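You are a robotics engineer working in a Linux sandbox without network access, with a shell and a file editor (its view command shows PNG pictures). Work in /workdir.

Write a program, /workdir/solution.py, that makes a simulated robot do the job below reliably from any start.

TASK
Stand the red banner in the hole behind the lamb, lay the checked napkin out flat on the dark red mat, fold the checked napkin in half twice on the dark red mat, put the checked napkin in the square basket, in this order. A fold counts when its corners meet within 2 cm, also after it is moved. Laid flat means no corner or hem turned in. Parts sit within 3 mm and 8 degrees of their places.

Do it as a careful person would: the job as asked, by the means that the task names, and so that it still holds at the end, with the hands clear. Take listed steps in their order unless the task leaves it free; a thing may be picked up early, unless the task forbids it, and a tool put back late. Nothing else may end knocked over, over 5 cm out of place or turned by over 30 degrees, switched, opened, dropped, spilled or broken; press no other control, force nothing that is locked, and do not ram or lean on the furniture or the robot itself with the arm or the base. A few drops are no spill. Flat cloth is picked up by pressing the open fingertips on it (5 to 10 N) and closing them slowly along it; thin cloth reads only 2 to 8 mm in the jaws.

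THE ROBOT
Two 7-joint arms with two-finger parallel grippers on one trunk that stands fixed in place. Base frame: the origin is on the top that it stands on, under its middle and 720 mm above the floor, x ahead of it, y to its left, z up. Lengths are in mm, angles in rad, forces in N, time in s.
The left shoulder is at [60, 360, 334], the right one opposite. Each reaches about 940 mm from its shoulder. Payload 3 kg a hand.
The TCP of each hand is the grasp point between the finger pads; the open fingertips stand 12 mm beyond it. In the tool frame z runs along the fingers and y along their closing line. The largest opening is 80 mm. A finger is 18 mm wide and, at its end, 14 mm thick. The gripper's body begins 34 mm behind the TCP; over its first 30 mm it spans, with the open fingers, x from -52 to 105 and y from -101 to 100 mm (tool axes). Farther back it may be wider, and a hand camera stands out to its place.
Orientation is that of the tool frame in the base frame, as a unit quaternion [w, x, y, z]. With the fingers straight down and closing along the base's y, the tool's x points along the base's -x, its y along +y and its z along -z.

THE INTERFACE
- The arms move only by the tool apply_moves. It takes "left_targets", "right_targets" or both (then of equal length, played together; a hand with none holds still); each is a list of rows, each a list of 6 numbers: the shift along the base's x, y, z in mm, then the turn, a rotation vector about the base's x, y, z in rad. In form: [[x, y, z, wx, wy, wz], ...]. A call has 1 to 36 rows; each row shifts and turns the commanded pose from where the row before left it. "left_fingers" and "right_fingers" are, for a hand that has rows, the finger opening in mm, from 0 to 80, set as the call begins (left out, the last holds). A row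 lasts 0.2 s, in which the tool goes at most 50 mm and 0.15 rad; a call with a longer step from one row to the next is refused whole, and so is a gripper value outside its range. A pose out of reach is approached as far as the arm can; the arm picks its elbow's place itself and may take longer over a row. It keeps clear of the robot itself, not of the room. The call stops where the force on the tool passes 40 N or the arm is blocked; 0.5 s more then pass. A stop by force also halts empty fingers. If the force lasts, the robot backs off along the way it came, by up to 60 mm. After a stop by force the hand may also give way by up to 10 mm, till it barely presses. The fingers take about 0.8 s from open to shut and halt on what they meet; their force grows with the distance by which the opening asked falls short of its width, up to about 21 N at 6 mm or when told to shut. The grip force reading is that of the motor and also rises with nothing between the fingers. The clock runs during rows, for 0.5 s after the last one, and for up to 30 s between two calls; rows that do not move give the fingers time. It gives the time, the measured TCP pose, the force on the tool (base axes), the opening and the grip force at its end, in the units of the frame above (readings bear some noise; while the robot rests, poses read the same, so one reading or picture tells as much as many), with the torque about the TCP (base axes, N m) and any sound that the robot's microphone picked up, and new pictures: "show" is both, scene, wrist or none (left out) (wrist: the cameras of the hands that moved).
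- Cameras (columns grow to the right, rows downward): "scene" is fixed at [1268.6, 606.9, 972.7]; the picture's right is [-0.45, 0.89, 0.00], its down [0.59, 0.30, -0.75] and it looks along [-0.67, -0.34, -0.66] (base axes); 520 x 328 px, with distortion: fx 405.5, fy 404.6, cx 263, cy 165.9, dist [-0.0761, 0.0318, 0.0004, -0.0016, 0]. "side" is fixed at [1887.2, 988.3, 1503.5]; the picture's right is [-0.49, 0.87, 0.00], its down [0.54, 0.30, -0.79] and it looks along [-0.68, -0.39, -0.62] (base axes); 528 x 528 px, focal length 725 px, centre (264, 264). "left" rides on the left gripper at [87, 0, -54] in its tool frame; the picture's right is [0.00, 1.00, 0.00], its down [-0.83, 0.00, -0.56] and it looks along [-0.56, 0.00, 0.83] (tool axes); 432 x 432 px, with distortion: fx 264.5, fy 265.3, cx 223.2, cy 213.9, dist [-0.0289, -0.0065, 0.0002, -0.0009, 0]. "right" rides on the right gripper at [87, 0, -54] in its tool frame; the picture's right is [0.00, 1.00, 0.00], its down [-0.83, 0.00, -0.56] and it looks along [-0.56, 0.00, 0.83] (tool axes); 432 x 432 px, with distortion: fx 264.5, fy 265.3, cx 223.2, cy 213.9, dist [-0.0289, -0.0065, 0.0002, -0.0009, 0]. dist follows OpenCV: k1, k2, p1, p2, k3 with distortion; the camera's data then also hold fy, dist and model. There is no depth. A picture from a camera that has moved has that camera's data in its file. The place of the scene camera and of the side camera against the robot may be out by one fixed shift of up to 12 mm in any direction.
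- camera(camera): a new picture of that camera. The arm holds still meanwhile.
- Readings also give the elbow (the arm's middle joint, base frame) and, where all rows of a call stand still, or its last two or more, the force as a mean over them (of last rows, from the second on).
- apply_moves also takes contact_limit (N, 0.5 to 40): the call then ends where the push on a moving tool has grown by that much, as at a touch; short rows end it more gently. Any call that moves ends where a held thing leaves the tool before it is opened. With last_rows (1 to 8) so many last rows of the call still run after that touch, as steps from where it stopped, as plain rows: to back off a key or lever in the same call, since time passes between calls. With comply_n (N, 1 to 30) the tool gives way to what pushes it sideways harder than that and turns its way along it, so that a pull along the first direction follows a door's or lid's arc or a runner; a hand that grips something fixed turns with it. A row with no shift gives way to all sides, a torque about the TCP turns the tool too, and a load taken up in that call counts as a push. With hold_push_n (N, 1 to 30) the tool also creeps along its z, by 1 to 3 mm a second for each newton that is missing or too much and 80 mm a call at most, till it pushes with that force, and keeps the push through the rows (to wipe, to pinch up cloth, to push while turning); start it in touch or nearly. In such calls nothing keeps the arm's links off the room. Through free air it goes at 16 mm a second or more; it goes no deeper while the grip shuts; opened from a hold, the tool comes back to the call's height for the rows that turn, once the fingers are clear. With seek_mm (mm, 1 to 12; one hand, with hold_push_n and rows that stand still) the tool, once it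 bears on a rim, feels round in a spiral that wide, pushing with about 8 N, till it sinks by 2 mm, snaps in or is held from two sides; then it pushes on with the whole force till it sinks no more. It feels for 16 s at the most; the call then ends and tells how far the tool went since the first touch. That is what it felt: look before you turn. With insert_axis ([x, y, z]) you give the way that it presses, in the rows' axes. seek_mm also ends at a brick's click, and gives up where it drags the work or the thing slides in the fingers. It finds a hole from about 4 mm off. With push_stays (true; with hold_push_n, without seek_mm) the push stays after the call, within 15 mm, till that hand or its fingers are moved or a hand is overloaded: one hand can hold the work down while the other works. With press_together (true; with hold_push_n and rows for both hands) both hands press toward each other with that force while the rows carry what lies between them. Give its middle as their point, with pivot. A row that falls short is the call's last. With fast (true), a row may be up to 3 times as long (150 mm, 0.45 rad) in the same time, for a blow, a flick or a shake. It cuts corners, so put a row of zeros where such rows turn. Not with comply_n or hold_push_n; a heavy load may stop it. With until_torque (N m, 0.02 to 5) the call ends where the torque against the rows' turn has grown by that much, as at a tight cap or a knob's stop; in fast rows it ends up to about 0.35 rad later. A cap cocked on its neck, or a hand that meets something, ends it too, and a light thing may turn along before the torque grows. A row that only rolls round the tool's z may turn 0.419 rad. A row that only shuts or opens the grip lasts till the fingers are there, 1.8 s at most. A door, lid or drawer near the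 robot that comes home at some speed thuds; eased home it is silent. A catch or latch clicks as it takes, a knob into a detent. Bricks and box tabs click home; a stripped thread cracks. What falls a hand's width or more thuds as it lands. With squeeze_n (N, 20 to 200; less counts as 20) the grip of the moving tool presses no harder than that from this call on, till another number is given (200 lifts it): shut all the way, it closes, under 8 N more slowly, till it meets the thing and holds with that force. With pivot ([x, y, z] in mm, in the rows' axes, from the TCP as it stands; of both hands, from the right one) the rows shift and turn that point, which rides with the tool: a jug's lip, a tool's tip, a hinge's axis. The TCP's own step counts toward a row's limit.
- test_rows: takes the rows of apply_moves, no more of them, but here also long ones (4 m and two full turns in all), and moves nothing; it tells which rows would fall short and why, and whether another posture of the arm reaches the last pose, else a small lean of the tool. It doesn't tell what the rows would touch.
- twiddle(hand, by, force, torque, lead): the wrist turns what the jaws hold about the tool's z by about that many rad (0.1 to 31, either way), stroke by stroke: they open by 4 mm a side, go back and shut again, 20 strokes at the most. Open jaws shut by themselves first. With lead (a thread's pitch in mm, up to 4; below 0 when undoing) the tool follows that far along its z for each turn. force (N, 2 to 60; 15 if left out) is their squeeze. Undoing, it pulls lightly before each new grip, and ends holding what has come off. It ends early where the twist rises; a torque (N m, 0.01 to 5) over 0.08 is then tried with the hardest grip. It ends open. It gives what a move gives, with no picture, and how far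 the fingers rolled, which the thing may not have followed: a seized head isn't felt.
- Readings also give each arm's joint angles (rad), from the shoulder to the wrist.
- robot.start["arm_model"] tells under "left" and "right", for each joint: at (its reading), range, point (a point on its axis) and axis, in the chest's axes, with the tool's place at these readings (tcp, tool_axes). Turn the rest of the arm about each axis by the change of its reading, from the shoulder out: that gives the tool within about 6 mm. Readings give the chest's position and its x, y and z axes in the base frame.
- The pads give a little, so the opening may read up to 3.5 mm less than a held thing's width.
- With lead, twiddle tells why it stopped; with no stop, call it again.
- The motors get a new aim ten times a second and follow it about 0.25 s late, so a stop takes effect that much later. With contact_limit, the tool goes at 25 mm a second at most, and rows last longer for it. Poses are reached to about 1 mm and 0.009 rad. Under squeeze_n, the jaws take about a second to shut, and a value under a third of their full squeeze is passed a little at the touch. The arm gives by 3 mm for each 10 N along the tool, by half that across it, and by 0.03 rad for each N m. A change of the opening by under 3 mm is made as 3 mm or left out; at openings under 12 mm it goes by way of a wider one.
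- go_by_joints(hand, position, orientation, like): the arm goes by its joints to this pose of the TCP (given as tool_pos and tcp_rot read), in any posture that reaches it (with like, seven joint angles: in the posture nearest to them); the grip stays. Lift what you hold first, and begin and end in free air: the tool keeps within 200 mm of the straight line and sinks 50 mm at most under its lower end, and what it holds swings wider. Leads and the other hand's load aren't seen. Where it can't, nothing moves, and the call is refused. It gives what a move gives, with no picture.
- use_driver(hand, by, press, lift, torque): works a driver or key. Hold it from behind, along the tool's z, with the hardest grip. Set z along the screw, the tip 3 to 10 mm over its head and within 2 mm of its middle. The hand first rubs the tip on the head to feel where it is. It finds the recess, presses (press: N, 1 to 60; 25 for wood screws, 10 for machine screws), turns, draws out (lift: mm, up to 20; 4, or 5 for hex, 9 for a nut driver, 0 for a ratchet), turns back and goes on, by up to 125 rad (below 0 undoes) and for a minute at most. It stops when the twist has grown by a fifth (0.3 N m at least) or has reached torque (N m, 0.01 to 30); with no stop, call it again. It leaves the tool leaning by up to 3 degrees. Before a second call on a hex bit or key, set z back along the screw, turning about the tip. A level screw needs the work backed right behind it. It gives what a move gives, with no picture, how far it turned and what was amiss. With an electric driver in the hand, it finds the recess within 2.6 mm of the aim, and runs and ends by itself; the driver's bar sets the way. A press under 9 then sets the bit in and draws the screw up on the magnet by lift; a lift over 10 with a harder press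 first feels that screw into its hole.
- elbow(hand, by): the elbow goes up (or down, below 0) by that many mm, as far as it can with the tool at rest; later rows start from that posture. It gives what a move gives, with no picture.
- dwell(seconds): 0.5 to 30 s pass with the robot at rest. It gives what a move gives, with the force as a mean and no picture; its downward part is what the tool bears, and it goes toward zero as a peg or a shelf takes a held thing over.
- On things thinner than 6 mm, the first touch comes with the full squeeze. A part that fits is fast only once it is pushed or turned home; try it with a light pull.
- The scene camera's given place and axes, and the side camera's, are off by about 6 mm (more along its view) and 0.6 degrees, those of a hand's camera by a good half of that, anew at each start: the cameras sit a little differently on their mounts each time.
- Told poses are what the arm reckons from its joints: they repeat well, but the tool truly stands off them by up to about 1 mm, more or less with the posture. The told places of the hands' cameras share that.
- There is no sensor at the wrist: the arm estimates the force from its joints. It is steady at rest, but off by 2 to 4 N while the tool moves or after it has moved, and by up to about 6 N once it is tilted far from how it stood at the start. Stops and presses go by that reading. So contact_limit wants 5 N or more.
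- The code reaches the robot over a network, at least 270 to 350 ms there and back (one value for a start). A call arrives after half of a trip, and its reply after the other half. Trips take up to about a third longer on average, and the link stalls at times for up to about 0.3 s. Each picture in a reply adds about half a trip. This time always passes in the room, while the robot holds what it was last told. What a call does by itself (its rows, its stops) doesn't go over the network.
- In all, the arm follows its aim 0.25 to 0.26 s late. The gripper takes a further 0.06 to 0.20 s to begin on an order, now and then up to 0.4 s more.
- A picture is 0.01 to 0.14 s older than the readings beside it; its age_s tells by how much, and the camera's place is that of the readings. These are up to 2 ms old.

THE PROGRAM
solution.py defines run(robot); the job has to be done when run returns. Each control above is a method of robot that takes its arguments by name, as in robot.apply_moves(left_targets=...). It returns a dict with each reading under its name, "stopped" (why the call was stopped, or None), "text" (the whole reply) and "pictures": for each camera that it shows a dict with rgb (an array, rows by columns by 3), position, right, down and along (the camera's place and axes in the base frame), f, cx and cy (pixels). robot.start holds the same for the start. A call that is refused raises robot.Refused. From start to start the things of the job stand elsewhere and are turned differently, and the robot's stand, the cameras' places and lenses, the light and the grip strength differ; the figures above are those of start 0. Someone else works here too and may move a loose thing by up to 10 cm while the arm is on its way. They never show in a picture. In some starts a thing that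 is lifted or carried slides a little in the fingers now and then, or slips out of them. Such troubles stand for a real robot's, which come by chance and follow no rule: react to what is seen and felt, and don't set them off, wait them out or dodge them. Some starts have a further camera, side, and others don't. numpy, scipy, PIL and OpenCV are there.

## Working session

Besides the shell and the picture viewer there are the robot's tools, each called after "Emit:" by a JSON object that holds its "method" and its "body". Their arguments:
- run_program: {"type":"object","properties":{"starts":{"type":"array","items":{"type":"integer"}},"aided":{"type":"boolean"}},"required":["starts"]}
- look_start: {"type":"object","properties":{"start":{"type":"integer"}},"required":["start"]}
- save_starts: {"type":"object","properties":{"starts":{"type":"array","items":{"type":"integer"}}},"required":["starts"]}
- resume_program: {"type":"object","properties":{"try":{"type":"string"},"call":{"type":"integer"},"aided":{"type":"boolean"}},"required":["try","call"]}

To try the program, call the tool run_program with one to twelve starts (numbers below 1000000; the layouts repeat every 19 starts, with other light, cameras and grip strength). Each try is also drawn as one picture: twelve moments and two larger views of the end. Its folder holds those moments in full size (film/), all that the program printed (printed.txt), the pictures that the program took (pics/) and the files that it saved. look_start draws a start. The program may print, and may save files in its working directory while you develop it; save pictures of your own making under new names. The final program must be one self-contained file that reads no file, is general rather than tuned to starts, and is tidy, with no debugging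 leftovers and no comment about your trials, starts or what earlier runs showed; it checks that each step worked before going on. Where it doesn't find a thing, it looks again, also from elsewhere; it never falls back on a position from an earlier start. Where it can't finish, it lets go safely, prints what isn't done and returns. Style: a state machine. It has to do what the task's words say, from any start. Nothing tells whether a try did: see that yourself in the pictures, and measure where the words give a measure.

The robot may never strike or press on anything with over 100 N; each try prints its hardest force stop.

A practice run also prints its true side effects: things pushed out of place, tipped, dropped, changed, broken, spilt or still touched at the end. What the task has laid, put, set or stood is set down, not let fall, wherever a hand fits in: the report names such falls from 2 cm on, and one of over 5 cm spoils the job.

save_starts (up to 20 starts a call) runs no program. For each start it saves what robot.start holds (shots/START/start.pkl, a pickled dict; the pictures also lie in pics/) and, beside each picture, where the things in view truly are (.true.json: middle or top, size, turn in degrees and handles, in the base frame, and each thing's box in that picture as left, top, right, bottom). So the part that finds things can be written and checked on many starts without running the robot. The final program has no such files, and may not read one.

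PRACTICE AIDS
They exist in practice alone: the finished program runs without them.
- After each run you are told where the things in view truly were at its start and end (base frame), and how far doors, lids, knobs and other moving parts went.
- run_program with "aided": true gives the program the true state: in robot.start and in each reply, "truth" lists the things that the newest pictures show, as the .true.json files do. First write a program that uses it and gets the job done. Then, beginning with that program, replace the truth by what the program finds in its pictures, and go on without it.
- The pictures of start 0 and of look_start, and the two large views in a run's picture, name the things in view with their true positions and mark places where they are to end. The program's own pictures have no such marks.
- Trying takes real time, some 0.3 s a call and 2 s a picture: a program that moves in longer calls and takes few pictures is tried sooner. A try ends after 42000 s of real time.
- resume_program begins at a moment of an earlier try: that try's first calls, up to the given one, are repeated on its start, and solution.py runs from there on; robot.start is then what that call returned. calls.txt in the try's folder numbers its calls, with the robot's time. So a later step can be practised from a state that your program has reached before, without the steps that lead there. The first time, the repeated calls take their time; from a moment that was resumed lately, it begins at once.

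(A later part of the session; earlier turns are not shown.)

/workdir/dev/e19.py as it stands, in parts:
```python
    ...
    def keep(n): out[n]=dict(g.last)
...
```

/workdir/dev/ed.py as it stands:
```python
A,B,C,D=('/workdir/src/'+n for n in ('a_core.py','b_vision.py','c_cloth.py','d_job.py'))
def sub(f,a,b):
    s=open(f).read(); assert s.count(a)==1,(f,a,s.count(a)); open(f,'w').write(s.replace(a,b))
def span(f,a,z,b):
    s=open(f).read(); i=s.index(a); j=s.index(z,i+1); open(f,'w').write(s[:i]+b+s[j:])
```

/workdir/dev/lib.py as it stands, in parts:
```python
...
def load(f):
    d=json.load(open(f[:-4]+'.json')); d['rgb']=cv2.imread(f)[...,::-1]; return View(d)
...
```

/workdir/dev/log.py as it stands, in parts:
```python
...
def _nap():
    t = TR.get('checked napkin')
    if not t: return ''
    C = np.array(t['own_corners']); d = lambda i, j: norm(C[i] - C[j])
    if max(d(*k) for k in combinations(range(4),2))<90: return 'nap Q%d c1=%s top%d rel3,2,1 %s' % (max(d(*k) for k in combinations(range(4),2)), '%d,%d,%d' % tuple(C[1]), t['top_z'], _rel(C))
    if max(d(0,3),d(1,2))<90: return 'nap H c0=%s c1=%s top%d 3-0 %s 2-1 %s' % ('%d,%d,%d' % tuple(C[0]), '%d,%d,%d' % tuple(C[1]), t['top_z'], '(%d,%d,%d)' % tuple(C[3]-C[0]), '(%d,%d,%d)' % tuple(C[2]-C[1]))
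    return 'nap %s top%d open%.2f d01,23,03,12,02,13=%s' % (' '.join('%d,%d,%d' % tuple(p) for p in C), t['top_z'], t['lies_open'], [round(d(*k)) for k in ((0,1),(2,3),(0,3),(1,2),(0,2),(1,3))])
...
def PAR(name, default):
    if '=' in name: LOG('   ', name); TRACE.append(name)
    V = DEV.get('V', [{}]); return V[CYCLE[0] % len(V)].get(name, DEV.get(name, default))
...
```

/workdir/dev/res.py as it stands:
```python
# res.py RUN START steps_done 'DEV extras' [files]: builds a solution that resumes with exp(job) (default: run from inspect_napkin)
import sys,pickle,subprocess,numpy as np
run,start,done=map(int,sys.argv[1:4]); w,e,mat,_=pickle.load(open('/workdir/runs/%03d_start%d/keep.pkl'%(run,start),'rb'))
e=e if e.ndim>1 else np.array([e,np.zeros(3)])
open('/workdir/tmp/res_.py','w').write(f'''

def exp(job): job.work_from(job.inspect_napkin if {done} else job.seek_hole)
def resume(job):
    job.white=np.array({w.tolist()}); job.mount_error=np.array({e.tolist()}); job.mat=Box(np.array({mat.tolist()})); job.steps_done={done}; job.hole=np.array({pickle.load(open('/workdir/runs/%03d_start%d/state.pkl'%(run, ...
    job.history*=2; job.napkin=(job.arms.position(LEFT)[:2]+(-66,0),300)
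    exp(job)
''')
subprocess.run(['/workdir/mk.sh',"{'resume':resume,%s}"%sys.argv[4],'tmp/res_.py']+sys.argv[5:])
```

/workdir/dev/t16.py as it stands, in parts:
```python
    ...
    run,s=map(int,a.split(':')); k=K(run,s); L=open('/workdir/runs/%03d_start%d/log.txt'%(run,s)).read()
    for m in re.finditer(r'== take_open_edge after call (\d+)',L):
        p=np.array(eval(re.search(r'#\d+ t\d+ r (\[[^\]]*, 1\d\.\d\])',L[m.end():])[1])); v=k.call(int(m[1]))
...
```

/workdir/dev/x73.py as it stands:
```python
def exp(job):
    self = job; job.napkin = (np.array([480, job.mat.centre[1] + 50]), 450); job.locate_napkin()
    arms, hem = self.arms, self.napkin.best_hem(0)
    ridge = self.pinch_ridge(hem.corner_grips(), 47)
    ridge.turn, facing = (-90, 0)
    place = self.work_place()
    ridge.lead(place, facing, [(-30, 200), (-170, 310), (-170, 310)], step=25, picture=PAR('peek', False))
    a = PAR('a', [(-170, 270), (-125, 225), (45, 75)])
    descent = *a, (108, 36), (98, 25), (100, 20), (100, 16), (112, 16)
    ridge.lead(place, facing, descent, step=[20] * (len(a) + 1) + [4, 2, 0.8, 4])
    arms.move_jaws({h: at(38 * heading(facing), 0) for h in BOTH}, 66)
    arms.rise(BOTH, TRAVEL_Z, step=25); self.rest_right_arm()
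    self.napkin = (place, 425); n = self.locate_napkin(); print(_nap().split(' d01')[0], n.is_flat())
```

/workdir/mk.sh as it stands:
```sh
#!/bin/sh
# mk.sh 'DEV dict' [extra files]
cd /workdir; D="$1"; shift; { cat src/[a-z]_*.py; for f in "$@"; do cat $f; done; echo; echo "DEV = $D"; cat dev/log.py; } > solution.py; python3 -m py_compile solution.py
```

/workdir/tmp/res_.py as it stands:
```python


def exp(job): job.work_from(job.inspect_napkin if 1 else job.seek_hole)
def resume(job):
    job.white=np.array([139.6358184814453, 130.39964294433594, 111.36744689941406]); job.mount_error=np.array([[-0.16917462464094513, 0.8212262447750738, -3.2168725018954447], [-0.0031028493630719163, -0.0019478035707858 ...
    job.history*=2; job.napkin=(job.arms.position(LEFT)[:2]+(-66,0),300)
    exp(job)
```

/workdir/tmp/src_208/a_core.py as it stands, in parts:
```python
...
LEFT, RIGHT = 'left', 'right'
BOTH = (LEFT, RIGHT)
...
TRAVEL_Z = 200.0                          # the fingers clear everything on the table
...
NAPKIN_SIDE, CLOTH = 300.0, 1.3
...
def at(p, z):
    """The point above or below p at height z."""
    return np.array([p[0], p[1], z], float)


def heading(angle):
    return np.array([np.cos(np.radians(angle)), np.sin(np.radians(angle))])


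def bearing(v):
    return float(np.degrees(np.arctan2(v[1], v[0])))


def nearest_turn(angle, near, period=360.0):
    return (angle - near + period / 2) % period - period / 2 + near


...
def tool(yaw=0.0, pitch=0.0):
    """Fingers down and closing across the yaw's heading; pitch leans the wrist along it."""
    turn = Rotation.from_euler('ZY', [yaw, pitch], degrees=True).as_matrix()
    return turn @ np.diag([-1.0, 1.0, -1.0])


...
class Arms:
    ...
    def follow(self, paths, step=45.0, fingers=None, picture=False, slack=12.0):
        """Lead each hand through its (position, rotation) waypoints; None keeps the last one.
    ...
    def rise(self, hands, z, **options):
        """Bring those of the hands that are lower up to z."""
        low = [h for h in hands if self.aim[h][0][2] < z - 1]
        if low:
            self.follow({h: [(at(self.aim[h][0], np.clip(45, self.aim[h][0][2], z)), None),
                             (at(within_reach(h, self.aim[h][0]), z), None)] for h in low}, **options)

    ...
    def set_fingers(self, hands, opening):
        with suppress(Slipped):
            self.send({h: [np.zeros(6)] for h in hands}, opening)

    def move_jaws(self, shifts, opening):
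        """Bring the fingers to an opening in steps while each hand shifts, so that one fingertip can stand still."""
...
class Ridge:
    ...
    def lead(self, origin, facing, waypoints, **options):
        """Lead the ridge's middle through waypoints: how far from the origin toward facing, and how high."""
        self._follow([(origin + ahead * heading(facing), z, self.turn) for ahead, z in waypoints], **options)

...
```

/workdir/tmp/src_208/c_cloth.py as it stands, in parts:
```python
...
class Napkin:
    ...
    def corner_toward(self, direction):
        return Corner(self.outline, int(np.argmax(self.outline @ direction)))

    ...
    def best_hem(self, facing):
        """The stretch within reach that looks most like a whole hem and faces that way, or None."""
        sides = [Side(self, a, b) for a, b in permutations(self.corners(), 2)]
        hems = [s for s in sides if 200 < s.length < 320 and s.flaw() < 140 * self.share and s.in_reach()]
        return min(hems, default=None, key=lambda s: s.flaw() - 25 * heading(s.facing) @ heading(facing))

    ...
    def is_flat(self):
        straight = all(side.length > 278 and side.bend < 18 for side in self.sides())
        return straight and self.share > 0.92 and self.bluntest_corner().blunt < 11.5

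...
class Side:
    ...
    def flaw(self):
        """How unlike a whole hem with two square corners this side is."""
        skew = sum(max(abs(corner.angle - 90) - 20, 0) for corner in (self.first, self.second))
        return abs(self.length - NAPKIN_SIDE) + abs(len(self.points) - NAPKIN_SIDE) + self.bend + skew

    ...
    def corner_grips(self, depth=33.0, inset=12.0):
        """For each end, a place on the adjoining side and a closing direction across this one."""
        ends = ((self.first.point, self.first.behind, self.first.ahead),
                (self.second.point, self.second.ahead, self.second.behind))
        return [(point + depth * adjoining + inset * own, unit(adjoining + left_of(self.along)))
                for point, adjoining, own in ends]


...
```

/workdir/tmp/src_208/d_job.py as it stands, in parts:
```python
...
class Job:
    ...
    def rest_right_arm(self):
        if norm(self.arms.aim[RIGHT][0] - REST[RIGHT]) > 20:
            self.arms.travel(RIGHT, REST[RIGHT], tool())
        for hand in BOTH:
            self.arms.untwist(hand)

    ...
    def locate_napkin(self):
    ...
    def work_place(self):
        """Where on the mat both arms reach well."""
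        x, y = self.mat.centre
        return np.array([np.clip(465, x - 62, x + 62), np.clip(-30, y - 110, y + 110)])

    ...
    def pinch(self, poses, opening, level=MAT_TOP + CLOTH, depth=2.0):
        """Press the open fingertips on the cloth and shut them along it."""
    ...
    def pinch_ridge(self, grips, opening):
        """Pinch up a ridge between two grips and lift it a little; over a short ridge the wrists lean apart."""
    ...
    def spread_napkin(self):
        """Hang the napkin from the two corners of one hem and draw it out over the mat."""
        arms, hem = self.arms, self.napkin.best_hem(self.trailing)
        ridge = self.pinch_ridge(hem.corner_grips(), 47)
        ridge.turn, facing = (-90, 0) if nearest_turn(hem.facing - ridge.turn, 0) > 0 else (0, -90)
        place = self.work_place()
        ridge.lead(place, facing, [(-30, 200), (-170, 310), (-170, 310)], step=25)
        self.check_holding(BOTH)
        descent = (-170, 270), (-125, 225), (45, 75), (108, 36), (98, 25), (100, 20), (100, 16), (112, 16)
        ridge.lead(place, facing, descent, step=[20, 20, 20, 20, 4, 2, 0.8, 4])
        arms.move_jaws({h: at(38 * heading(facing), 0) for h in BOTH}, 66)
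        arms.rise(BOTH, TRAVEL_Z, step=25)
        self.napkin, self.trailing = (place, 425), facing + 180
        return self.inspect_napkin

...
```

View /workdir/tmp/m.png

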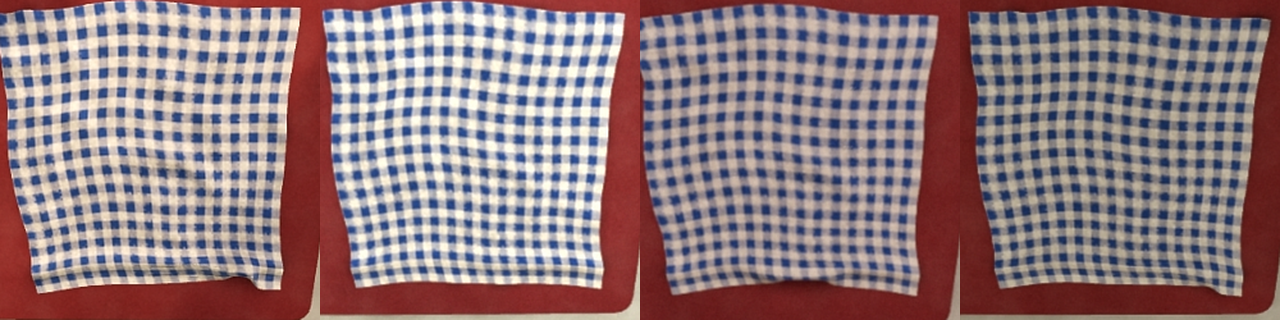

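```bash
cd /workdir/dev; cat > e50.py <<'E'
from ed import *
sub(D,'''        """Hang the napkin from the two corners of one hem and draw it out over the mat."""
''','''        """Hang the napkin from the two corners of one hem and draw it out over the mat.

        The lower hem lands tucked under and then rolls out, which bends its corners down rather than up.
        """
''')
sub(D,"[(-30, 200), (-170, 310), (-170, 310)]","[(-30, 200), (-160, 310), (-160, 310)]")
sub(D,"""        descent = (-170, 270), (-125, 225), (45, 75), (108, 36), (98, 25), (100, 20), (100, 16), (112, 16)
        ridge.lead(place, facing, descent, step=[20, 20, 20, 20, 4, 2, 0.8, 4])
""","""        descent = (-160, 275), (-172, 250), (-125, 220), (45, 75), (108, 36), (98, 25), (100, 20), (100, 16), (112, 16)
        ridge.lead(place, facing, descent, step=[20] * 5 + [4, 2, 0.8, 4])
""")
E
PYTHONPATH=. python3 e50.py; cd ..; ./mk.sh "{'stop':{'return_basket':1}}"
```

```text
(no output)
```

Emit:
{"method": "run_program", "body": {"starts": [412,413,414,415,416,417,418,419,420,421,424,427], "aided": true}}

```text
start 412: the program ran to its end; ended at 430 s after 135 calls; force stops 0; side effects: napkin basket was pushed out of place; picture: runs/218_start412/film.png
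truly, at the start (base frame, mm): plaster lamb middle [285.0, 226.0, 40.0], turned -171.0 degrees; easter banner middle [445.0, 206.0, 73.0], turned -69.0 degrees; checked napkin middle [599.0, 322.0, 11.0], its own corners [[504.0, 440.0, 1.0], [507.0, 224.0, 1.0], [690.0, 192.0, 1.0], [683.0, 427.0, 1.0]], 48% lying open; dark red mat top [447.0, -157.0, 4.0], turned -90.0 degrees; square basket top [361.0, 413.0, 5.0], turned -90.0 degrees; banner block middle [435.0, 232.0, 12.0], turned -69.0 degrees; square basket middle [361.0, 413.0, 15.0], turned -90.0 degrees; dark red mat middle [447.0, -157.0, 2.0], turned -90.0 degrees; white egg middle [546.0, 742.0, 71.0], turned 0.0 degrees; dye bowl middle [290.0, 750.0, 80.0], turned 0.0 degrees
truly, at the end (base frame, mm): plaster lamb middle [286.0, 227.0, 40.0], turned -171.0 degrees; easter banner middle [355.0, 223.0, 71.0], turned -22.0 degrees; checked napkin middle [581.0, 26.0, 18.0], its own corners [[488.0, 34.0, 19.0], [488.0, 18.0, 17.0], [491.0, 22.0, 13.0], [491.0, 24.0, 11.0]], 25% lying open; dark red mat top [447.0, -157.0, 4.0], turned -90.0 degrees; square basket top [599.0, 31.0, 9.0], turned -133.0 degrees; small t-shirt middle [369.0, -584.0, 52.0], its own corners (two of the hem, then the upper outer ends) [[479.0, -559.0, 55.0], [476.0, -634.0, 49.0], [397.0, -651.0, 51.0], [400.0, -521.0, 52.0]], the middle of its top edge [480.0, -582.0, 51.0], 29% lying open; folded t-shirt middle [376.0, -582.0, 31.0], turned -89.0 degrees; folded t-shirt middle [387.0, -589.0, 10.0], turned -91.0 degrees; square basket middle [599.0, 31.0, 19.0], turned -133.0 degrees; dark red mat middle [447.0, -157.0, 2.0], turned -90.0 degrees
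seek plan [0.48] fetc [0.67] spre [0.98] smoo [1.00] fold [0.52/5,11] fold Ur [0.29/20(-5,-9,0)(-9,-18,2)(-6,-16,3)] nip_ [0.27/10 g11] brin lay_ [0.25/16 g8] [0.25/16] t=429 real 719

start 413: the program ran to its end; ended at 405 s after 127 calls; force stops 0; side effects: napkin basket was pushed out of place; picture: runs/218_start413/film.png
truly, at the start (base frame, mm): plaster lamb middle [251.0, 217.0, 40.0], turned -159.0 degrees; easter banner middle [406.0, 202.0, 73.0], turned -100.0 degrees; checked napkin middle [599.0, 322.0, 11.0], its own corners [[504.0, 440.0, 1.0], [507.0, 224.0, 1.0], [690.0, 192.0, 1.0], [683.0, 427.0, 1.0]], 48% lying open; dark red mat top [420.0, -154.0, 4.0], turned -91.0 degrees; square basket top [361.0, 413.0, 5.0], turned -90.0 degrees; dark red mat middle [420.0, -154.0, 2.0], turned -91.0 degrees; square basket middle [361.0, 413.0, 15.0], turned -90.0 degrees; banner block middle [411.0, 229.0, 12.0], turned -100.0 degrees; white egg middle [546.0, 742.0, 71.0], turned 0.0 degrees; dye bowl middle [290.0, 750.0, 80.0], turned 0.0 degrees
truly, at the end (base frame, mm): plaster lamb middle [251.0, 217.0, 40.0], turned -159.0 degrees; easter banner middle [315.0, 217.0, 71.0], turned -36.0 degrees; checked napkin middle [599.0, 33.0, 19.0], its own corners [[512.0, 25.0, 13.0], [506.0, 29.0, 15.0], [508.0, 17.0, 11.0], [512.0, 20.0, 11.0]], 24% lying open; dark red mat top [420.0, -154.0, 4.0], turned -91.0 degrees; square basket top [607.0, 26.0, 9.0], turned -135.0 degrees; small t-shirt middle [369.0, -584.0, 52.0], its own corners (two of the hem, then the upper outer ends) [[479.0, -559.0, 55.0], [476.0, -634.0, 49.0], [397.0, -651.0, 51.0], [400.0, -521.0, 52.0]], the middle of its top edge [480.0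, -582.0, 51.0], 29% lying open; folded t-shirt middle [376.0, -582.0, 31.0], turned -89.0 degrees; folded t-shirt middle [387.0, -589.0, 10.0], turned -91.0 degrees; square basket middle [607.0, 26.0, 19.0], turned -135.0 degrees
seek plan [0.48] fetc [0.75] spre [1.00] fold [0.53/5,11] fold [0.27/16(-6,-8,0)(-15,-6,0)(-8,-7,3)] nip_ [0.27/12 g9] brin lay_ Ur [0.24/13 g1] [0.24/13] t=405 real 694

start 414: the program ran to its end; ended at 478 s after 148 calls; force stops 0; side effects: napkin basket was pushed out of place; picture: runs/218_start414/film.png
truly, at the start (base frame, mm): plaster lamb middle [286.0, 211.0, 40.0], turned -159.0 degrees; easter banner middle [460.0, 209.0, 73.0], turned -105.0 degrees; checked napkin middle [599.0, 322.0, 11.0], its own corners [[504.0, 440.0, 1.0], [507.0, 224.0, 1.0], [690.0, 192.0, 1.0], [683.0, 427.0, 1.0]], 48% lying open; dark red mat top [432.0, -155.0, 4.0], turned -90.0 degrees; square basket top [361.0, 413.0, 5.0], turned -90.0 degrees; dark red mat middle [432.0, -155.0, 2.0], turned -90.0 degrees; square basket middle [361.0, 413.0, 15.0], turned -90.0 degrees; banner block middle [467.0, 235.0, 12.0], turned -105.0 degrees; white egg middle [546.0, 742.0, 71.0], turned 0.0 degrees; white egg middle [494.0, 794.0, 71.0], turned 0.0 degrees; dye bowl middle [290.0, 750.0, 80.0], turned 0.0 degrees
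truly, at the end (base frame, mm): plaster lamb middle [286.0, 211.0, 40.0], turned -159.0 degrees; easter banner middle [354.0, 220.0, 71.0], turned -17.0 degrees; checked napkin middle [592.0, 13.0, 21.0], its own corners [[505.0, 25.0, 18.0], [502.0, 9.0, 20.0], [508.0, 22.0, 14.0], [505.0, 24.0, 19.0]], 23% lying open; dark red mat top [432.0, -155.0, 4.0], turned -90.0 degrees; square basket top [609.0, 24.0, 9.0], turned -136.0 degrees; small t-shirt middle [369.0, -584.0, 52.0], its own corners (two of the hem, then the upper outer ends) [[479.0, -559.0, 55.0], [476.0, -634.0, 49.0], [397.0, -651.0, 51.0], [400.0, -521.0, 52.0]], the middle of its top edge [480.0, -582.0, 51.0], 29% lying open; folded t-shirt middle [376.0, -582.0, 31.0], turned -89.0 degrees; folded t-shirt middle [387.0, -589.0, 10.0], turned -91.0 degrees; square basket middle [609.0, 24.0, 19.0], turned -136.0 degrees; dark red mat middle [432.0, -155.0, 2.0], turned -90.0 degrees
seek plan [0.48] fetc [0.75] spre [1.00] smoo [0.99] stro [1.00] fold Ul [0.52/16,24] fold [0.29/32(-4,-11,1)(-11,-21,2)(-2,-23,22)] nip_ [0.28/43 g7] brin lay_ Ur [0.23/32 g25] nip_ [0.23/16 g10] [0.23/16] t=478 real 772

start 415: the program ran to its end; ended at 417 s after 129 calls; force stops 0; side effects: napkin basket was pushed out of place; picture: runs/218_start415/film.png
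truly, at the start (base frame, mm): plaster lamb middle [229.0, 228.0, 40.0], turned -163.0 degrees; easter banner middle [341.0, 224.0, 73.0], turned -95.0 degrees; checked napkin middle [599.0, 322.0, 11.0], its own corners [[504.0, 440.0, 1.0], [507.0, 224.0, 1.0], [690.0, 192.0, 1.0], [683.0, 427.0, 1.0]], 48% lying open; dark red mat top [404.0, -149.0, 4.0], turned -91.0 degrees; square basket top [361.0, 413.0, 5.0], turned -90.0 degrees; square basket middle [361.0, 413.0, 15.0], turned -90.0 degrees; dark red mat middle [404.0, -149.0, 2.0], turned -91.0 degrees; white egg middle [546.0, 742.0, 71.0], turned 0.0 degrees; banner block middle [343.0, 251.0, 12.0], turned -95.0 degrees; white egg middle [494.0, 794.0, 71.0], turned 0.0 degrees; dye bowl middle [290.0, 750.0, 80.0], turned 0.0 degrees; boiled egg tray middle [520.0, 820.0, 50.0], turned 90.0 degrees
truly, at the end (base frame, mm): plaster lamb middle [228.0, 228.0, 40.0], turned -163.0 degrees; easter banner middle [294.0, 227.0, 71.0], turned -32.0 degrees; checked napkin middle [595.0, 27.0, 16.0], its own corners [[500.0, 37.0, 19.0], [502.0, 24.0, 11.0], [507.0, 23.0, 10.0], [502.0, 29.0, 12.0]], 25% lying open; dark red mat top [404.0, -149.0, 4.0], turned -91.0 degrees; square basket top [605.0, 22.0, 9.0], turned -136.0 degrees; small t-shirt middle [369.0, -584.0, 52.0], its own corners (two of the hem, then the upper outer ends) [[479.0, -559.0, 55.0], [476.0, -634.0, 49.0], [397.0, -651.0, 51.0], [400.0, -521.0, 52.0]], the middle of its top edge [480.0, -582.0, 51.0], 29% lying open; folded t-shirt middle [376.0, -582.0, 31.0], turned -89.0 degrees; folded t-shirt middle [387.0, -589.0, 10.0], turned -91.0 degrees; square basket middle [605.0, 22.0, 19.0], turned -136.0 degrees
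seek plan Ul [0.48] fetc [0.74] spre [1.00] fold [0.52/4,8] fold [0.28/24(-8,-11,0)(-11,-22,1)(-6,-18,3)] nip_ [0.27/16 g10] brin lay_ Ur [0.25/18 g7] [0.25/18] t=416 real 702

start 416: the program ran to its end; ended at 427 s after 136 calls; force stops 0; side effects: napkin basket was pushed out of place; picture: runs/218_start416/film.png
truly, at the start (base frame, mm): plaster lamb middle [267.0, 217.0, 40.0], turned -179.0 degrees; easter banner middle [392.0, 206.0, 73.0], turned -73.0 degrees; checked napkin middle [599.0, 322.0, 11.0], its own corners [[504.0, 440.0, 1.0], [507.0, 224.0, 1.0], [690.0, 192.0, 1.0], [683.0, 427.0, 1.0]], 48% lying open; dark red mat top [424.0, -152.0, 4.0], turned -92.0 degrees; square basket top [361.0, 413.0, 5.0], turned -90.0 degrees; square basket middle [361.0, 413.0, 15.0], turned -90.0 degrees; white egg middle [546.0, 742.0, 71.0], turned 0.0 degrees; banner block middle [383.0, 232.0, 12.0], turned -73.0 degrees; dark red mat middle [424.0, -152.0, 2.0], turned -92.0 degrees; dye bowl middle [290.0, 750.0, 80.0], turned 0.0 degrees; boiled egg tray middle [520.0, 820.0, 50.0], turned 90.0 degrees
truly, at the end (base frame, mm): plaster lamb middle [267.0, 217.0, 40.0], turned -179.0 degrees; easter banner middle [336.0, 205.0, 71.0], turned -26.0 degrees; checked napkin middle [588.0, 23.0, 16.0], its own corners [[500.0, 34.0, 10.0], [492.0, 24.0, 17.0], [497.0, 23.0, 15.0], [497.0, 26.0, 13.0]], 25% lying open; dark red mat top [424.0, -152.0, 4.0], turned -92.0 degrees; square basket top [609.0, 21.0, 9.0], turned -137.0 degrees; small t-shirt middle [369.0, -584.0, 52.0], its own corners (two of the hem, then the upper outer ends) [[479.0, -559.0, 55.0], [476.0, -634.0, 49.0], [397.0, -651.0, 51.0],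 [400.0, -521.0, 52.0]], the middle of its top edge [480.0, -582.0, 51.0], 29% lying open; folded t-shirt middle [376.0, -582.0, 31.0], turned -89.0 degrees; folded t-shirt middle [387.0, -589.0, 10.0], turned -91.0 degrees; square basket middle [609.0, 21.0, 19.0], turned -137.0 degrees
seek plan [0.48] fetc [0.74] spre [1.00] fold [0.53/6,10] fold Ur [0.28/29(-11,-12,0)(-17,-24,1)(-8,-20,3)] nip_ [0.27/14 g6] brin lay_ [0.26/15 g14] nip_ [0.25/15 g4] [0.25/15] t=426 real 727

start 417: the program ran to its end; ended at 433 s after 134 calls; force stops 0; side effects: napkin basket was pushed out of place; picture: runs/218_start417/film.png
truly, at the start (base frame, mm): plaster lamb middle [271.0, 226.0, 40.0], turned 153.0 degrees; easter banner middle [408.0, 218.0, 73.0], turned -81.0 degrees; checked napkin middle [599.0, 322.0, 11.0], its own corners [[504.0, 440.0, 1.0], [507.0, 224.0, 1.0], [690.0, 192.0, 1.0], [683.0, 427.0, 1.0]], 48% lying open; dark red mat top [406.0, -148.0, 4.0], turned -91.0 degrees; square basket top [361.0, 413.0, 5.0], turned -90.0 degrees; square basket middle [361.0, 413.0, 15.0], turned -90.0 degrees; white egg middle [546.0, 742.0, 71.0], turned 0.0 degrees; dye bowl middle [290.0, 750.0, 80.0], turned 0.0 degrees; white egg middle [494.0, 794.0, 71.0], turned 0.0 degrees; dark red mat middle [406.0, -148.0, 2.0], turned -91.0 degrees; banner block middle [404.0, 245.0, 12.0], turned -81.0 degrees
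truly, at the end (base frame, mm): plaster lamb middle [271.0, 226.0, 40.0], turned 153.0 degrees; easter banner middle [334.0, 192.0, 71.0], turned -30.0 degrees; checked napkin middle [595.0, 27.0, 17.0], its own corners [[502.0, 28.0, 17.0], [500.0, 22.0, 15.0], [504.0, 23.0, 15.0], [503.0, 25.0, 16.0]], 25% lying open; dark red mat top [406.0, -148.0, 4.0], turned -91.0 degrees; square basket top [606.0, 23.0, 9.0], turned -136.0 degrees; small t-shirt middle [369.0, -584.0, 52.0], its own corners (two of the hem, then the upper outer ends) [[479.0, -559.0, 55.0], [476.0, -634.0, 49.0], [397.0, -651.0, 51.0], [400.0, -521.0, 52.0]], the middle of its top edge [480.0, -582.0, 51.0], 29% lying open; folded t-shirt middle [376.0, -582.0, 31.0], turned -89.0 degrees; folded t-shirt middle [387.0, -589.0, 10.0], turned -91.0 degrees; square basket middle [606.0, 23.0, 19.0], turned -136.0 degrees
seek plan [0.48] fetc [0.75] spre [0.99] smoo [1.00] fold [0.53/11,16] fold [0.27/30(-6,-12,0)(-15,-21,1)(-6,-25,15)] nip_ [0.26/10 g8] brin lay_ Ur [0.25/7 g6] [0.25/7] t=433 real 714

start 418: the program ran to its end; ended at 404 s after 129 calls; force stops 1, the hardest at 40 N; side effects: napkin basket was pushed out of place; picture: runs/218_start418/film.png
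truly, at the start (base frame, mm): plaster lamb middle [226.0, 230.0, 40.0], turned 152.0 degrees; easter banner middle [435.0, 214.0, 73.0], turned -84.0 degrees; checked napkin middle [599.0, 322.0, 11.0], its own corners [[504.0, 440.0, 1.0], [507.0, 224.0, 1.0], [690.0, 192.0, 1.0], [683.0, 427.0, 1.0]], 48% lying open; dark red mat top [447.0, -151.0, 4.0], turned -90.0 degrees; square basket top [361.0, 413.0, 5.0], turned -90.0 degrees; square basket middle [361.0, 413.0, 15.0], turned -90.0 degrees; white egg middle [546.0, 742.0, 71.0], turned 0.0 degrees; dye bowl middle [290.0, 750.0, 80.0], turned 0.0 degrees; white egg middle [494.0, 794.0, 71.0], turned 0.0 degrees; banner block middle [432.0, 241.0, 12.0], turned -84.0 degrees; boiled egg tray middle [520.0, 820.0, 50.0], turned 90.0 degrees; white egg middle [546.0, 846.0, 71.0], turned 0.0 degrees; dark red mat middle [447.0, -151.0, 2.0], turned -90.0 degrees; white egg middle [494.0, 898.0, 71.0], turned 0.0 degrees
truly, at the end (base frame, mm): plaster lamb middle [226.0, 231.0, 40.0], turned 152.0 degrees; easter banner middle [288.0, 193.0, 71.0], turned -37.0 degrees; checked napkin middle [602.0, 22.0, 18.0], its own corners [[506.0, 22.0, 10.0], [516.0, 23.0, 17.0], [517.0, 23.0, 13.0], [509.0, 20.0, 12.0]], 24% lying open; dark red mat top [447.0, -151.0, 4.0], turned -90.0 degrees; square basket top [613.0, 19.0, 9.0], turned -137.0 degrees; small t-shirt middle [369.0, -584.0, 52.0], its own corners (two of the hem, then the upper outer ends) [[479.0, -559.0, 55.0], [476.0, -634.0, 49.0], [397.0, -651.0, 51.0], [400.0, -521.0, 52.0]], the middle of its top edge [480.0, -582.0, 51.0], 29% lying open; folded t-shirt middle [376.0, -582.0, 31.0], turned -89.0 degrees; folded t-shirt middle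 [387.0, -589.0, 10.0], turned -91.0 degrees; square basket middle [613.0, 19.0, 19.0], turned -137.0 degrees
seek plan [0.48] fetc [0.75] spre Ul [1.00] fold [0.52/4,9] fold Ur [0.28/19(-6,-5,0)(-12,-15,1)(-3,-8,2)] nip_ [0.27/8 g8] brin lay_ [0.24/12 g3] [0.24/12] t=404 real 698

start 419: the program ran to its end; ended at 393 s after 127 calls; force stops 0; side effects: napkin basket was pushed out of place; picture: runs/218_start419/film.png
truly, at the start (base frame, mm): plaster lamb middle [292.0, 217.0, 40.0], turned 162.0 degrees; easter banner middle [437.0, 200.0, 73.0], turned -83.0 degrees; checked napkin middle [599.0, 322.0, 11.0], its own corners [[504.0, 440.0, 1.0], [507.0, 224.0, 1.0], [690.0, 192.0, 1.0], [683.0, 427.0, 1.0]], 48% lying open; dark red mat top [414.0, -150.0, 4.0], turned -90.0 degrees; square basket top [361.0, 413.0, 5.0], turned -90.0 degrees; square basket middle [361.0, 413.0, 15.0], turned -90.0 degrees; banner block middle [433.0, 227.0, 12.0], turned -83.0 degrees; white egg middle [546.0, 742.0, 71.0], turned 0.0 degrees; white egg middle [494.0, 794.0, 71.0], turned 0.0 degrees; dye bowl middle [290.0, 750.0, 80.0], turned 0.0 degrees; dark red mat middle [414.0, -150.0, 2.0], turned -90.0 degrees
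truly, at the end (base frame, mm): plaster lamb middle [292.0, 217.0, 40.0], turned 162.0 degrees; easter banner middle [358.0, 189.0, 71.0], turned -32.0 degrees; checked napkin middle [592.0, 34.0, 19.0], its own corners [[503.0, 30.0, 17.0], [497.0, 26.0, 18.0], [502.0, 24.0, 13.0], [503.0, 25.0, 10.0]], 24% lying open; dark red mat top [414.0, -150.0, 4.0], turned -90.0 degrees; square basket top [604.0, 24.0, 9.0], turned -135.0 degrees; small t-shirt middle [369.0, -584.0, 52.0], its own corners (two of the hem, then the upper outer ends) [[479.0, -559.0, 55.0], [476.0, -634.0, 49.0], [397.0, -651.0, 51.0], [400.0, -521.0, 52.0]], the middle of its top edge [480.0, -582.0, 51.0], 29% lying open; folded t-shirt middle [376.0, -582.0, 31.0], turned -89.0 degrees; folded t-shirt middle [387.0, -589.0, 10.0], turned -91.0 degrees; square basket middle [604.0, 24.0, 19.0], turned -135.0 degrees
seek plan [0.48] fetc [0.74] spre [1.00] fold [0.52/8,10] fold [0.28/22(-6,-4,0)(-18,-13,1)(-10,-11,3)] nip_ [0.26/5 g4] brin lay_ Ur [0.24/10 g2] [0.24/10] t=393 real 661

start 420: the program ran to its end; ended at 426 s after 134 calls; force stops 0; side effects: napkin basket was pushed out of place; picture: runs/218_start420/film.png
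truly, at the start (base frame, mm): plaster lamb middle [277.0, 204.0, 40.0], turned -178.0 degrees; easter banner middle [411.0, 214.0, 73.0], turned -78.0 degrees; checked napkin middle [599.0, 322.0, 11.0], its own corners [[504.0, 440.0, 1.0], [507.0, 224.0, 1.0], [690.0, 192.0, 1.0], [683.0, 427.0, 1.0]], 48% lying open; dark red mat top [414.0, -145.0, 4.0], turned -89.0 degrees; square basket top [361.0, 413.0, 5.0], turned -90.0 degrees; square basket middle [361.0, 413.0, 15.0], turned -90.0 degrees; white egg middle [546.0, 742.0, 71.0], turned 0.0 degrees; dye bowl middle [290.0, 750.0, 80.0], turned 0.0 degrees; white egg middle [494.0, 794.0, 71.0], turned 0.0 degrees; banner block middle [406.0, 241.0, 12.0], turned -78.0 degrees; dark red mat middle [414.0, -145.0, 2.0], turned -89.0 degrees; boiled egg tray middle [520.0, 820.0, 50.0], turned 90.0 degrees; white egg middle [546.0, 846.0, 71.0], turned 0.0 degrees
truly, at the end (base frame, mm): plaster lamb middle [277.0, 204.0, 40.0], turned -178.0 degrees; easter banner middle [346.0, 192.0, 71.0], turned -28.0 degrees; checked napkin middle [597.0, 25.0, 20.0], its own corners [[502.0, 30.0, 23.0], [503.0, 21.0, 20.0], [506.0, 24.0, 18.0], [507.0, 25.0, 14.0]], 24% lying open; dark red mat top [414.0, -145.0, 4.0], turned -89.0 degrees; square basket top [607.0, 26.0, 9.0], turned -136.0 degrees; small t-shirt middle [369.0, -584.0, 52.0], its own corners (two of the hem, then the upper outer ends) [[479.0, -559.0, 55.0], [476.0, -634.0, 49.0], [397.0, -651.0, 51.0], [400.0, -521.0, 52.0]], the middle of its top edge [480.0, -582.0, 51.0], 29% lying open; folded t-shirt middle [376.0, -582.0, 31.0], turned -89.0 degrees; folded t-shirt middle [387.0, -589.0, 10.0], turned -91.0 degrees; square basket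 middle [607.0, 26.0, 19.0], turned -136.0 degrees
seek plan [0.48] fetc [0.74] spre [0.97] smoo [1.00] fold [0.52/8,9] fold [0.28/28(-6,-10,0)(-18,-22,2)(-10,-21,3)] nip_ [0.26/9 g11] brin lay_ Ur [0.24/11 g4] [0.24/11] t=426 real 697

start 421: the program ran to its end; ended at 438 s after 138 calls; force stops 0; side effects: napkin basket was pushed out of place; picture: runs/218_start421/film.png
truly, at the start (base frame, mm): plaster lamb middle [225.0, 224.0, 40.0], turned 161.0 degrees; easter banner middle [430.0, 217.0, 73.0], turned -98.0 degrees; checked napkin middle [599.0, 322.0, 11.0], its own corners [[504.0, 440.0, 1.0], [507.0, 224.0, 1.0], [690.0, 192.0, 1.0], [683.0, 427.0, 1.0]], 48% lying open; dark red mat top [419.0, -157.0, 4.0], turned -89.0 degrees; square basket top [361.0, 413.0, 5.0], turned -90.0 degrees; square basket middle [361.0, 413.0, 15.0], turned -90.0 degrees; white egg middle [546.0, 742.0, 71.0], turned 0.0 degrees; dye bowl middle [290.0, 750.0, 80.0], turned 0.0 degrees; white egg middle [494.0, 794.0, 71.0], turned 0.0 degrees; banner block middle [433.0, 244.0, 12.0], turned -98.0 degrees; boiled egg tray middle [520.0, 820.0, 50.0], turned 90.0 degrees; dark red mat middle [419.0, -157.0, 2.0], turned -89.0 degrees; white egg middle [546.0, 846.0, 71.0], turned 0.0 degrees
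truly, at the end (base frame, mm): plaster lamb middle [225.0, 224.0, 40.0], turned 161.0 degrees; easter banner middle [286.0, 189.0, 71.0], turned -45.0 degrees; checked napkin middle [588.0, 27.0, 19.0], its own corners [[497.0, 30.0, 19.0], [493.0, 22.0, 16.0], [493.0, 25.0, 12.0], [503.0, 26.0, 10.0]], 24% lying open; dark red mat top [419.0, -157.0, 4.0], turned -89.0 degrees; square basket top [597.0, 31.0, 9.0], turned -132.0 degrees; small t-shirt middle [369.0, -584.0, 52.0], its own corners (two of the hem, then the upper outer ends) [[479.0, -559.0, 55.0], [476.0, -634.0, 49.0], [397.0, -651.0, 51.0], [400.0, -521.0, 52.0]], the middle of its top edge [480.0, -582.0, 51.0], 29% lying open; folded t-shirt middle [376.0, -582.0, 31.0], turned -89.0 degrees; folded t-shirt middle [387.0, -589.0, 10.0], turned -91.0 degrees; square basket middle [597.0, 31.0, 19.0], turned -132.0 degrees
bring_basket: stopped in row 17 (left hand): the held thing left the tool
seek plan [0.48] fetc [0.75] spre [1.00] fold [0.52/5,9] fold [0.27/19(-8,-16,0)(-16,-11,1)(-10,-16,4)] nip_ [0.26/16 g8] brin [0.26/16 g8] brin lay_ Ur [0.24/12 g4] [0.24/12] t=438 real 708

start 424: the program ran to its end; ended at 418 s after 132 calls; force stops 0; side effects: napkin basket was pushed out of place; picture: runs/218_start424/film.png
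truly, at the start (base frame, mm): plaster lamb middle [268.0, 437.0, 40.0], turned 177.0 degrees; easter banner middle [476.0, 413.0, 73.0], turned -57.0 degrees; checked napkin middle [599.0, 522.0, 11.0], its own corners [[504.0, 640.0, 1.0], [507.0, 424.0, 1.0], [690.0, 392.0, 1.0], [683.0, 627.0, 1.0]], 48% lying open; dark red mat top [394.0, 46.0, 4.0], turned -91.0 degrees; square basket top [361.0, 613.0, 5.0], turned -90.0 degrees; dark red mat middle [394.0, 46.0, 2.0], turned -91.0 degrees; dye bowl middle [290.0, 950.0, 80.0], turned 0.0 degrees
truly, at the end (base frame, mm): plaster lamb middle [269.0, 437.0, 40.0], turned 177.0 degrees; easter banner middle [340.0, 441.0, 71.0], turned 15.0 degrees; checked napkin middle [592.0, 53.0, 19.0], its own corners [[502.0, 65.0, 23.0], [500.0, 54.0, 12.0], [507.0, 58.0, 12.0], [506.0, 59.0, 12.0]], 24% lying open; dark red mat top [394.0, 46.0, 4.0], turned -91.0 degrees; square basket top [605.0, 56.0, 9.0], turned -135.0 degrees; small t-shirt middle [369.0, -384.0, 52.0], its own corners (two of the hem, then the upper outer ends) [[479.0, -361.0, 55.0], [476.0, -435.0, 49.0], [397.0, -451.0, 51.0], [400.0, -322.0, 52.0]], the middle of its top edge [480.0, -382.0, 49.0], 28% lying open; folded t-shirt middle [376.0, -382.0, 31.0], turned -89.0 degrees; folded t-shirt middle [387.0, -389.0, 10.0], turned -91.0 degrees; square basket middle [605.0, 56.0, 19.0], turned -135.0 degrees
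seek plan Ul [0.48] fetc [0.74] spre [1.00] fold [0.52/5,9] fold Ul [0.27/25(-4,-13,0)(-11,-23,2)(-6,-21,3)] nip_ [0.27/16 g12] brin lay_ Ur [0.24/16 g11] Ul [0.24/16] t=418 real 779

start 427: the program ran to its end; ended at 458 s after 145 calls; force stops 0; side effects: napkin basket was pushed out of place; picture: runs/218_start427/film.png
truly, at the start (base frame, mm): plaster lamb middle [278.0, 445.0, 40.0], turned 171.0 degrees; easter banner middle [438.0, 410.0, 73.0], turned -93.0 degrees; checked napkin middle [599.0, 522.0, 11.0], its own corners [[504.0, 640.0, 1.0], [507.0, 424.0, 1.0], [690.0, 392.0, 1.0], [683.0, 627.0, 1.0]], 48% lying open; dark red mat top [394.0, 48.0, 4.0], turned -92.0 degrees; square basket top [361.0, 613.0, 5.0], turned -90.0 degrees; dark red mat middle [394.0, 48.0, 2.0], turned -92.0 degrees; banner block middle [439.0, 437.0, 12.0], turned -93.0 degrees; square basket middle [361.0, 613.0, 15.0], turned -90.0 degrees
truly, at the end (base frame, mm): plaster lamb middle [277.0, 444.0, 40.0], turned 171.0 degrees; easter banner middle [347.0, 447.0, 71.0], turned 20.0 degrees; checked napkin middle [598.0, 48.0, 19.0], its own corners [[504.0, 58.0, 12.0], [509.0, 47.0, 12.0], [513.0, 48.0, 13.0], [513.0, 49.0, 10.0]], 24% lying open; dark red mat top [394.0, 48.0, 4.0], turned -92.0 degrees; square basket top [609.0, 53.0, 9.0], turned -137.0 degrees; small t-shirt middle [369.0, -384.0, 52.0], its own corners (two of the hem, then the upper outer ends) [[479.0, -360.0, 55.0], [476.0, -435.0, 49.0], [397.0, -451.0, 51.0], [400.0, -322.0, 52.0]], the middle of its top edge [480.0, -382.0, 49.0], 29% lying open; folded t-shirt middle [376.0, -382.0, 31.0], turned -89.0 degrees; folded t-shirt middle [387.0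, -389.0, 10.0], turned -91.0 degrees; square basket middle [609.0, 53.0, 19.0], turned -137.0 degrees
seek plan [0.48] fetc [0.74] spre Ul [0.98] smoo Ul [1.00] fold Ul [0.52/4,10] fold Ul [0.27/23(-4,-16,0)(-10,-21,2)(-6,-18,3)] nip_ [0.25/10 g7] Ul brin lay_ Ur [0.24/13 g7] [0.24/13] t=457 real 822
```

```bash
cd /workdir; for s in 414 417 412 420 427; do echo $s; sed '/== fold_once/q' runs/218_start$s/log.txt | grep -E "== (fetch|spread|smooth|stroke|fold_once)|nap " | sed 's/ top.*//;s/after call//' | tr -s ' ' | awk '/==/{if(l)print "   ",l; l=""; printf "%s",$0; next}{l=$0}END{print ""}' | tail -n +2 | grep nap\ ; done; grep -B1 -A1 "force" runs/218_start418/log.txt | cut -c1-220; grep -n "==" runs/218_start418/log.txt | sed -n '8,20p' | tr '\n' ' '; python3 - <<'E'
import pickle,numpy as np,cv2
ims=[]
for s in (414,417,420):
    K=pickle.load(open(f'runs/218_start{s}/keep.pkl','rb'))[3]
    import re
    L=open(f'runs/218_start{s}/log.txt').read()
    cs=[int(c) for c in re.findall(r'== (?:spread_napkin|smooth_napkin|fold_once|fold_again) after call (\d+)',L)]
    ims.append(np.hstack([cv2.resize([q for n,_,q in K if n==c][0]['pictures']['left']['rgb'][0:290,75:365,::-1],(310,310)) for c in cs]))
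cv2.imwrite('tmp/m.png',np.vstack(ims))
E
```

```text
414
== fetch_napkin 22     nap 558,58,5 413,-46,5 370,-284,5 598,-237,5
== spread_napkin 32     nap 626,105,5 366,62,30 330,-201,10 626,-195,5
== smooth_napkin 49     nap 668,104,5 403,80,30 346,-176,9 638,-196,5
== stroke_corner 57     nap 668,104,5 375,112,24 346,-176,9 638,-196,5
417
== fetch_napkin 22     nap 545,76,5 464,-10,5 373,-276,5 598,-217,5
== spread_napkin 32     nap 627,113,5 335,101,16 334,-196,5 631,-181,5
== smooth_napkin 49     nap 638,118,5 343,97,16 345,-198,5 643,-185,5
412
== fetch_napkin 22     nap 538,73,5 385,-29,6 379,-284,5 604,-216,5
== spread_napkin 32     nap 628,101,5 331,95,5 331,-203,5 628,-192,5
== smooth_napkin 49     nap 639,106,5 338,93,5 342,-204,5 639,-196,5
420
== fetch_napkin 22     nap 547,82,5 457,-3,5 359,-266,5 598,-209,5
== spread_napkin 32     nap 636,116,5 336,113,5 331,-185,5 629,-175,5
== smooth_napkin 49     nap 644,121,5 344,113,5 340,-184,5 639,-180,5
427
== fetch_napkin 22     nap 547,269,5 461,187,5 370,-82,5 598,-24,5
== spread_napkin 32     nap 616,120,5 320,119,5 319,-183,5 617,-172,5
== smooth_napkin 51     nap 628,125,5 327,117,5 329,-184,5 627,-177,5
  #14 t40 l [266.0, 209.5, 141.5] F[0, 0, 1] w7.9 j0.6 
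  #15 t46 l [266.6, 209.3, 119.4] F[0, 1, 1] w7.9 j0.6 stopped in row 27 (left hand): the force on the tool changed by as much as was asked; the commanded pose now lies on the row's line, as far along as the tool got
  #16 t47 l [266.4, 210.5, 121.4] F[-1, 1, -1] w7.9 j0.6 
--
  #110 t349 r [448.1, -223.7, 48.6] F[0, 0, 0] w55.8 j0.2 
  #111 t352 r [449.2, -223.3, 17.9] F[-2, -1, 0] w55.8 j0.3 stopped in row 9 (right hand): the force on the tool passed its limit at 40 N (the readings are from after the stop); the commanded pose is now the measured one
  #112 t354 r [449.0, -223.1, 18.1] F[-3, 0, 1] w1.8 j0.3 
39:== fetch_napkin after call 22 47:== inspect_napkin after call 29 53:== spread_napkin after call 32 69:== inspect_napkin after call 47 76:== fold_once after call 51 89:== inspect_napkin after call 63 95:== fold_again after call 66 108:== inspect_napkin after call 78 114:== nip_corners after call 81 122:== check_corners after call 88 127:== inspect_basket after call 90 130:== bring_basket after call 92 139:== inspect_basket after call 100 
```

View /workdir/tmp/m.png

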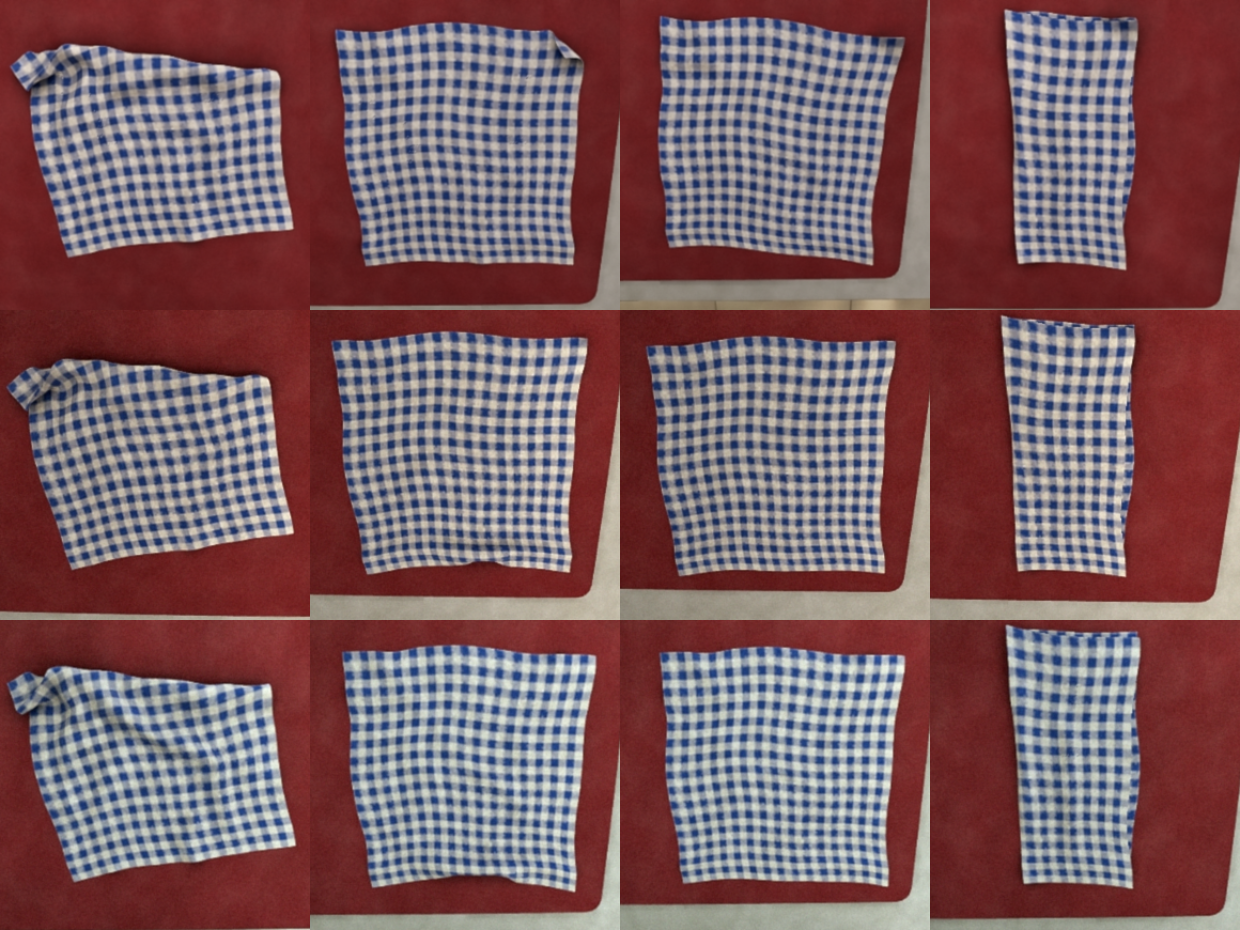

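```bash
cd /workdir; cp -r src tmp/src_218; cat > dev/x74.py <<'E'

def exp(job):
    self = job; job.napkin = (np.array([600, job.mat.centre[1] + 470]), 350); job.locate_napkin()
    arms, napkin = self.arms, self.napkin
    corner = napkin.corner_toward(heading(-45))
    place = corner.point + 38 * corner.ahead + 20 * corner.behind
    self.pinch({LEFT: (place, tool(nearest_turn(bearing(corner.ahead) - 90, -30, 180)))}, 50, CLOTH)
    arms.rise([LEFT], 50, step=10)
    y = self.mat.centre[1]
    arms.follow({LEFT: [((x, y + a, z), None if t is None else tool(t)) for x, a, z, t in PAR('path', [(670, 260, 100, None), (520, 20, 75, -30)]) + [(370, -90, 45, -50), (380, -83, 22, None)]]}, step=PAR('v', 25))
    arms.set_fingers([LEFT], 30)
    job.napkin = (np.array([480, job.mat.centre[1] + 50]), 450); job.locate_napkin(); print(_nap())
    hem = self.napkin.best_hem(0); print('flaw', hem.flaw(), hem.facing)
    ridge = self.pinch_ridge(hem.corner_grips(), 47)
    ridge.turn, facing = (-90, 0)
    place = self.work_place()
    ridge.lead(place, facing, PAR('lift', [(-30, 200)]) + [(-170, 310), (-170, 310)], step=25, picture=True)
    a = PAR('a', [(-170,274),(-135,263),(-100,243),(-65,210),(45,80)])
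    descent = *a, (108, 36), (98, 25), (100, 20), (100, 16), (112, 16)
    ridge.lead(place, facing, descent, step=[20] * (len(a) + 1) + [4, 2, 0.8, 4])
    arms.move_jaws({h: at(38 * heading(facing), 0) for h in BOTH}, 66)
    arms.rise(BOTH, TRAVEL_Z, step=25); self.rest_right_arm()
    self.napkin = (place, 425); n = self.locate_napkin(); print(_nap().split(' d01')[0], n.is_flat())
E
python3 dev/res.py 218 417 1 "'path':[(670,260,100,None),(600,140,200,-15),(500,10,160,-30)]" dev/x74.py
```

```text
(no output)
```

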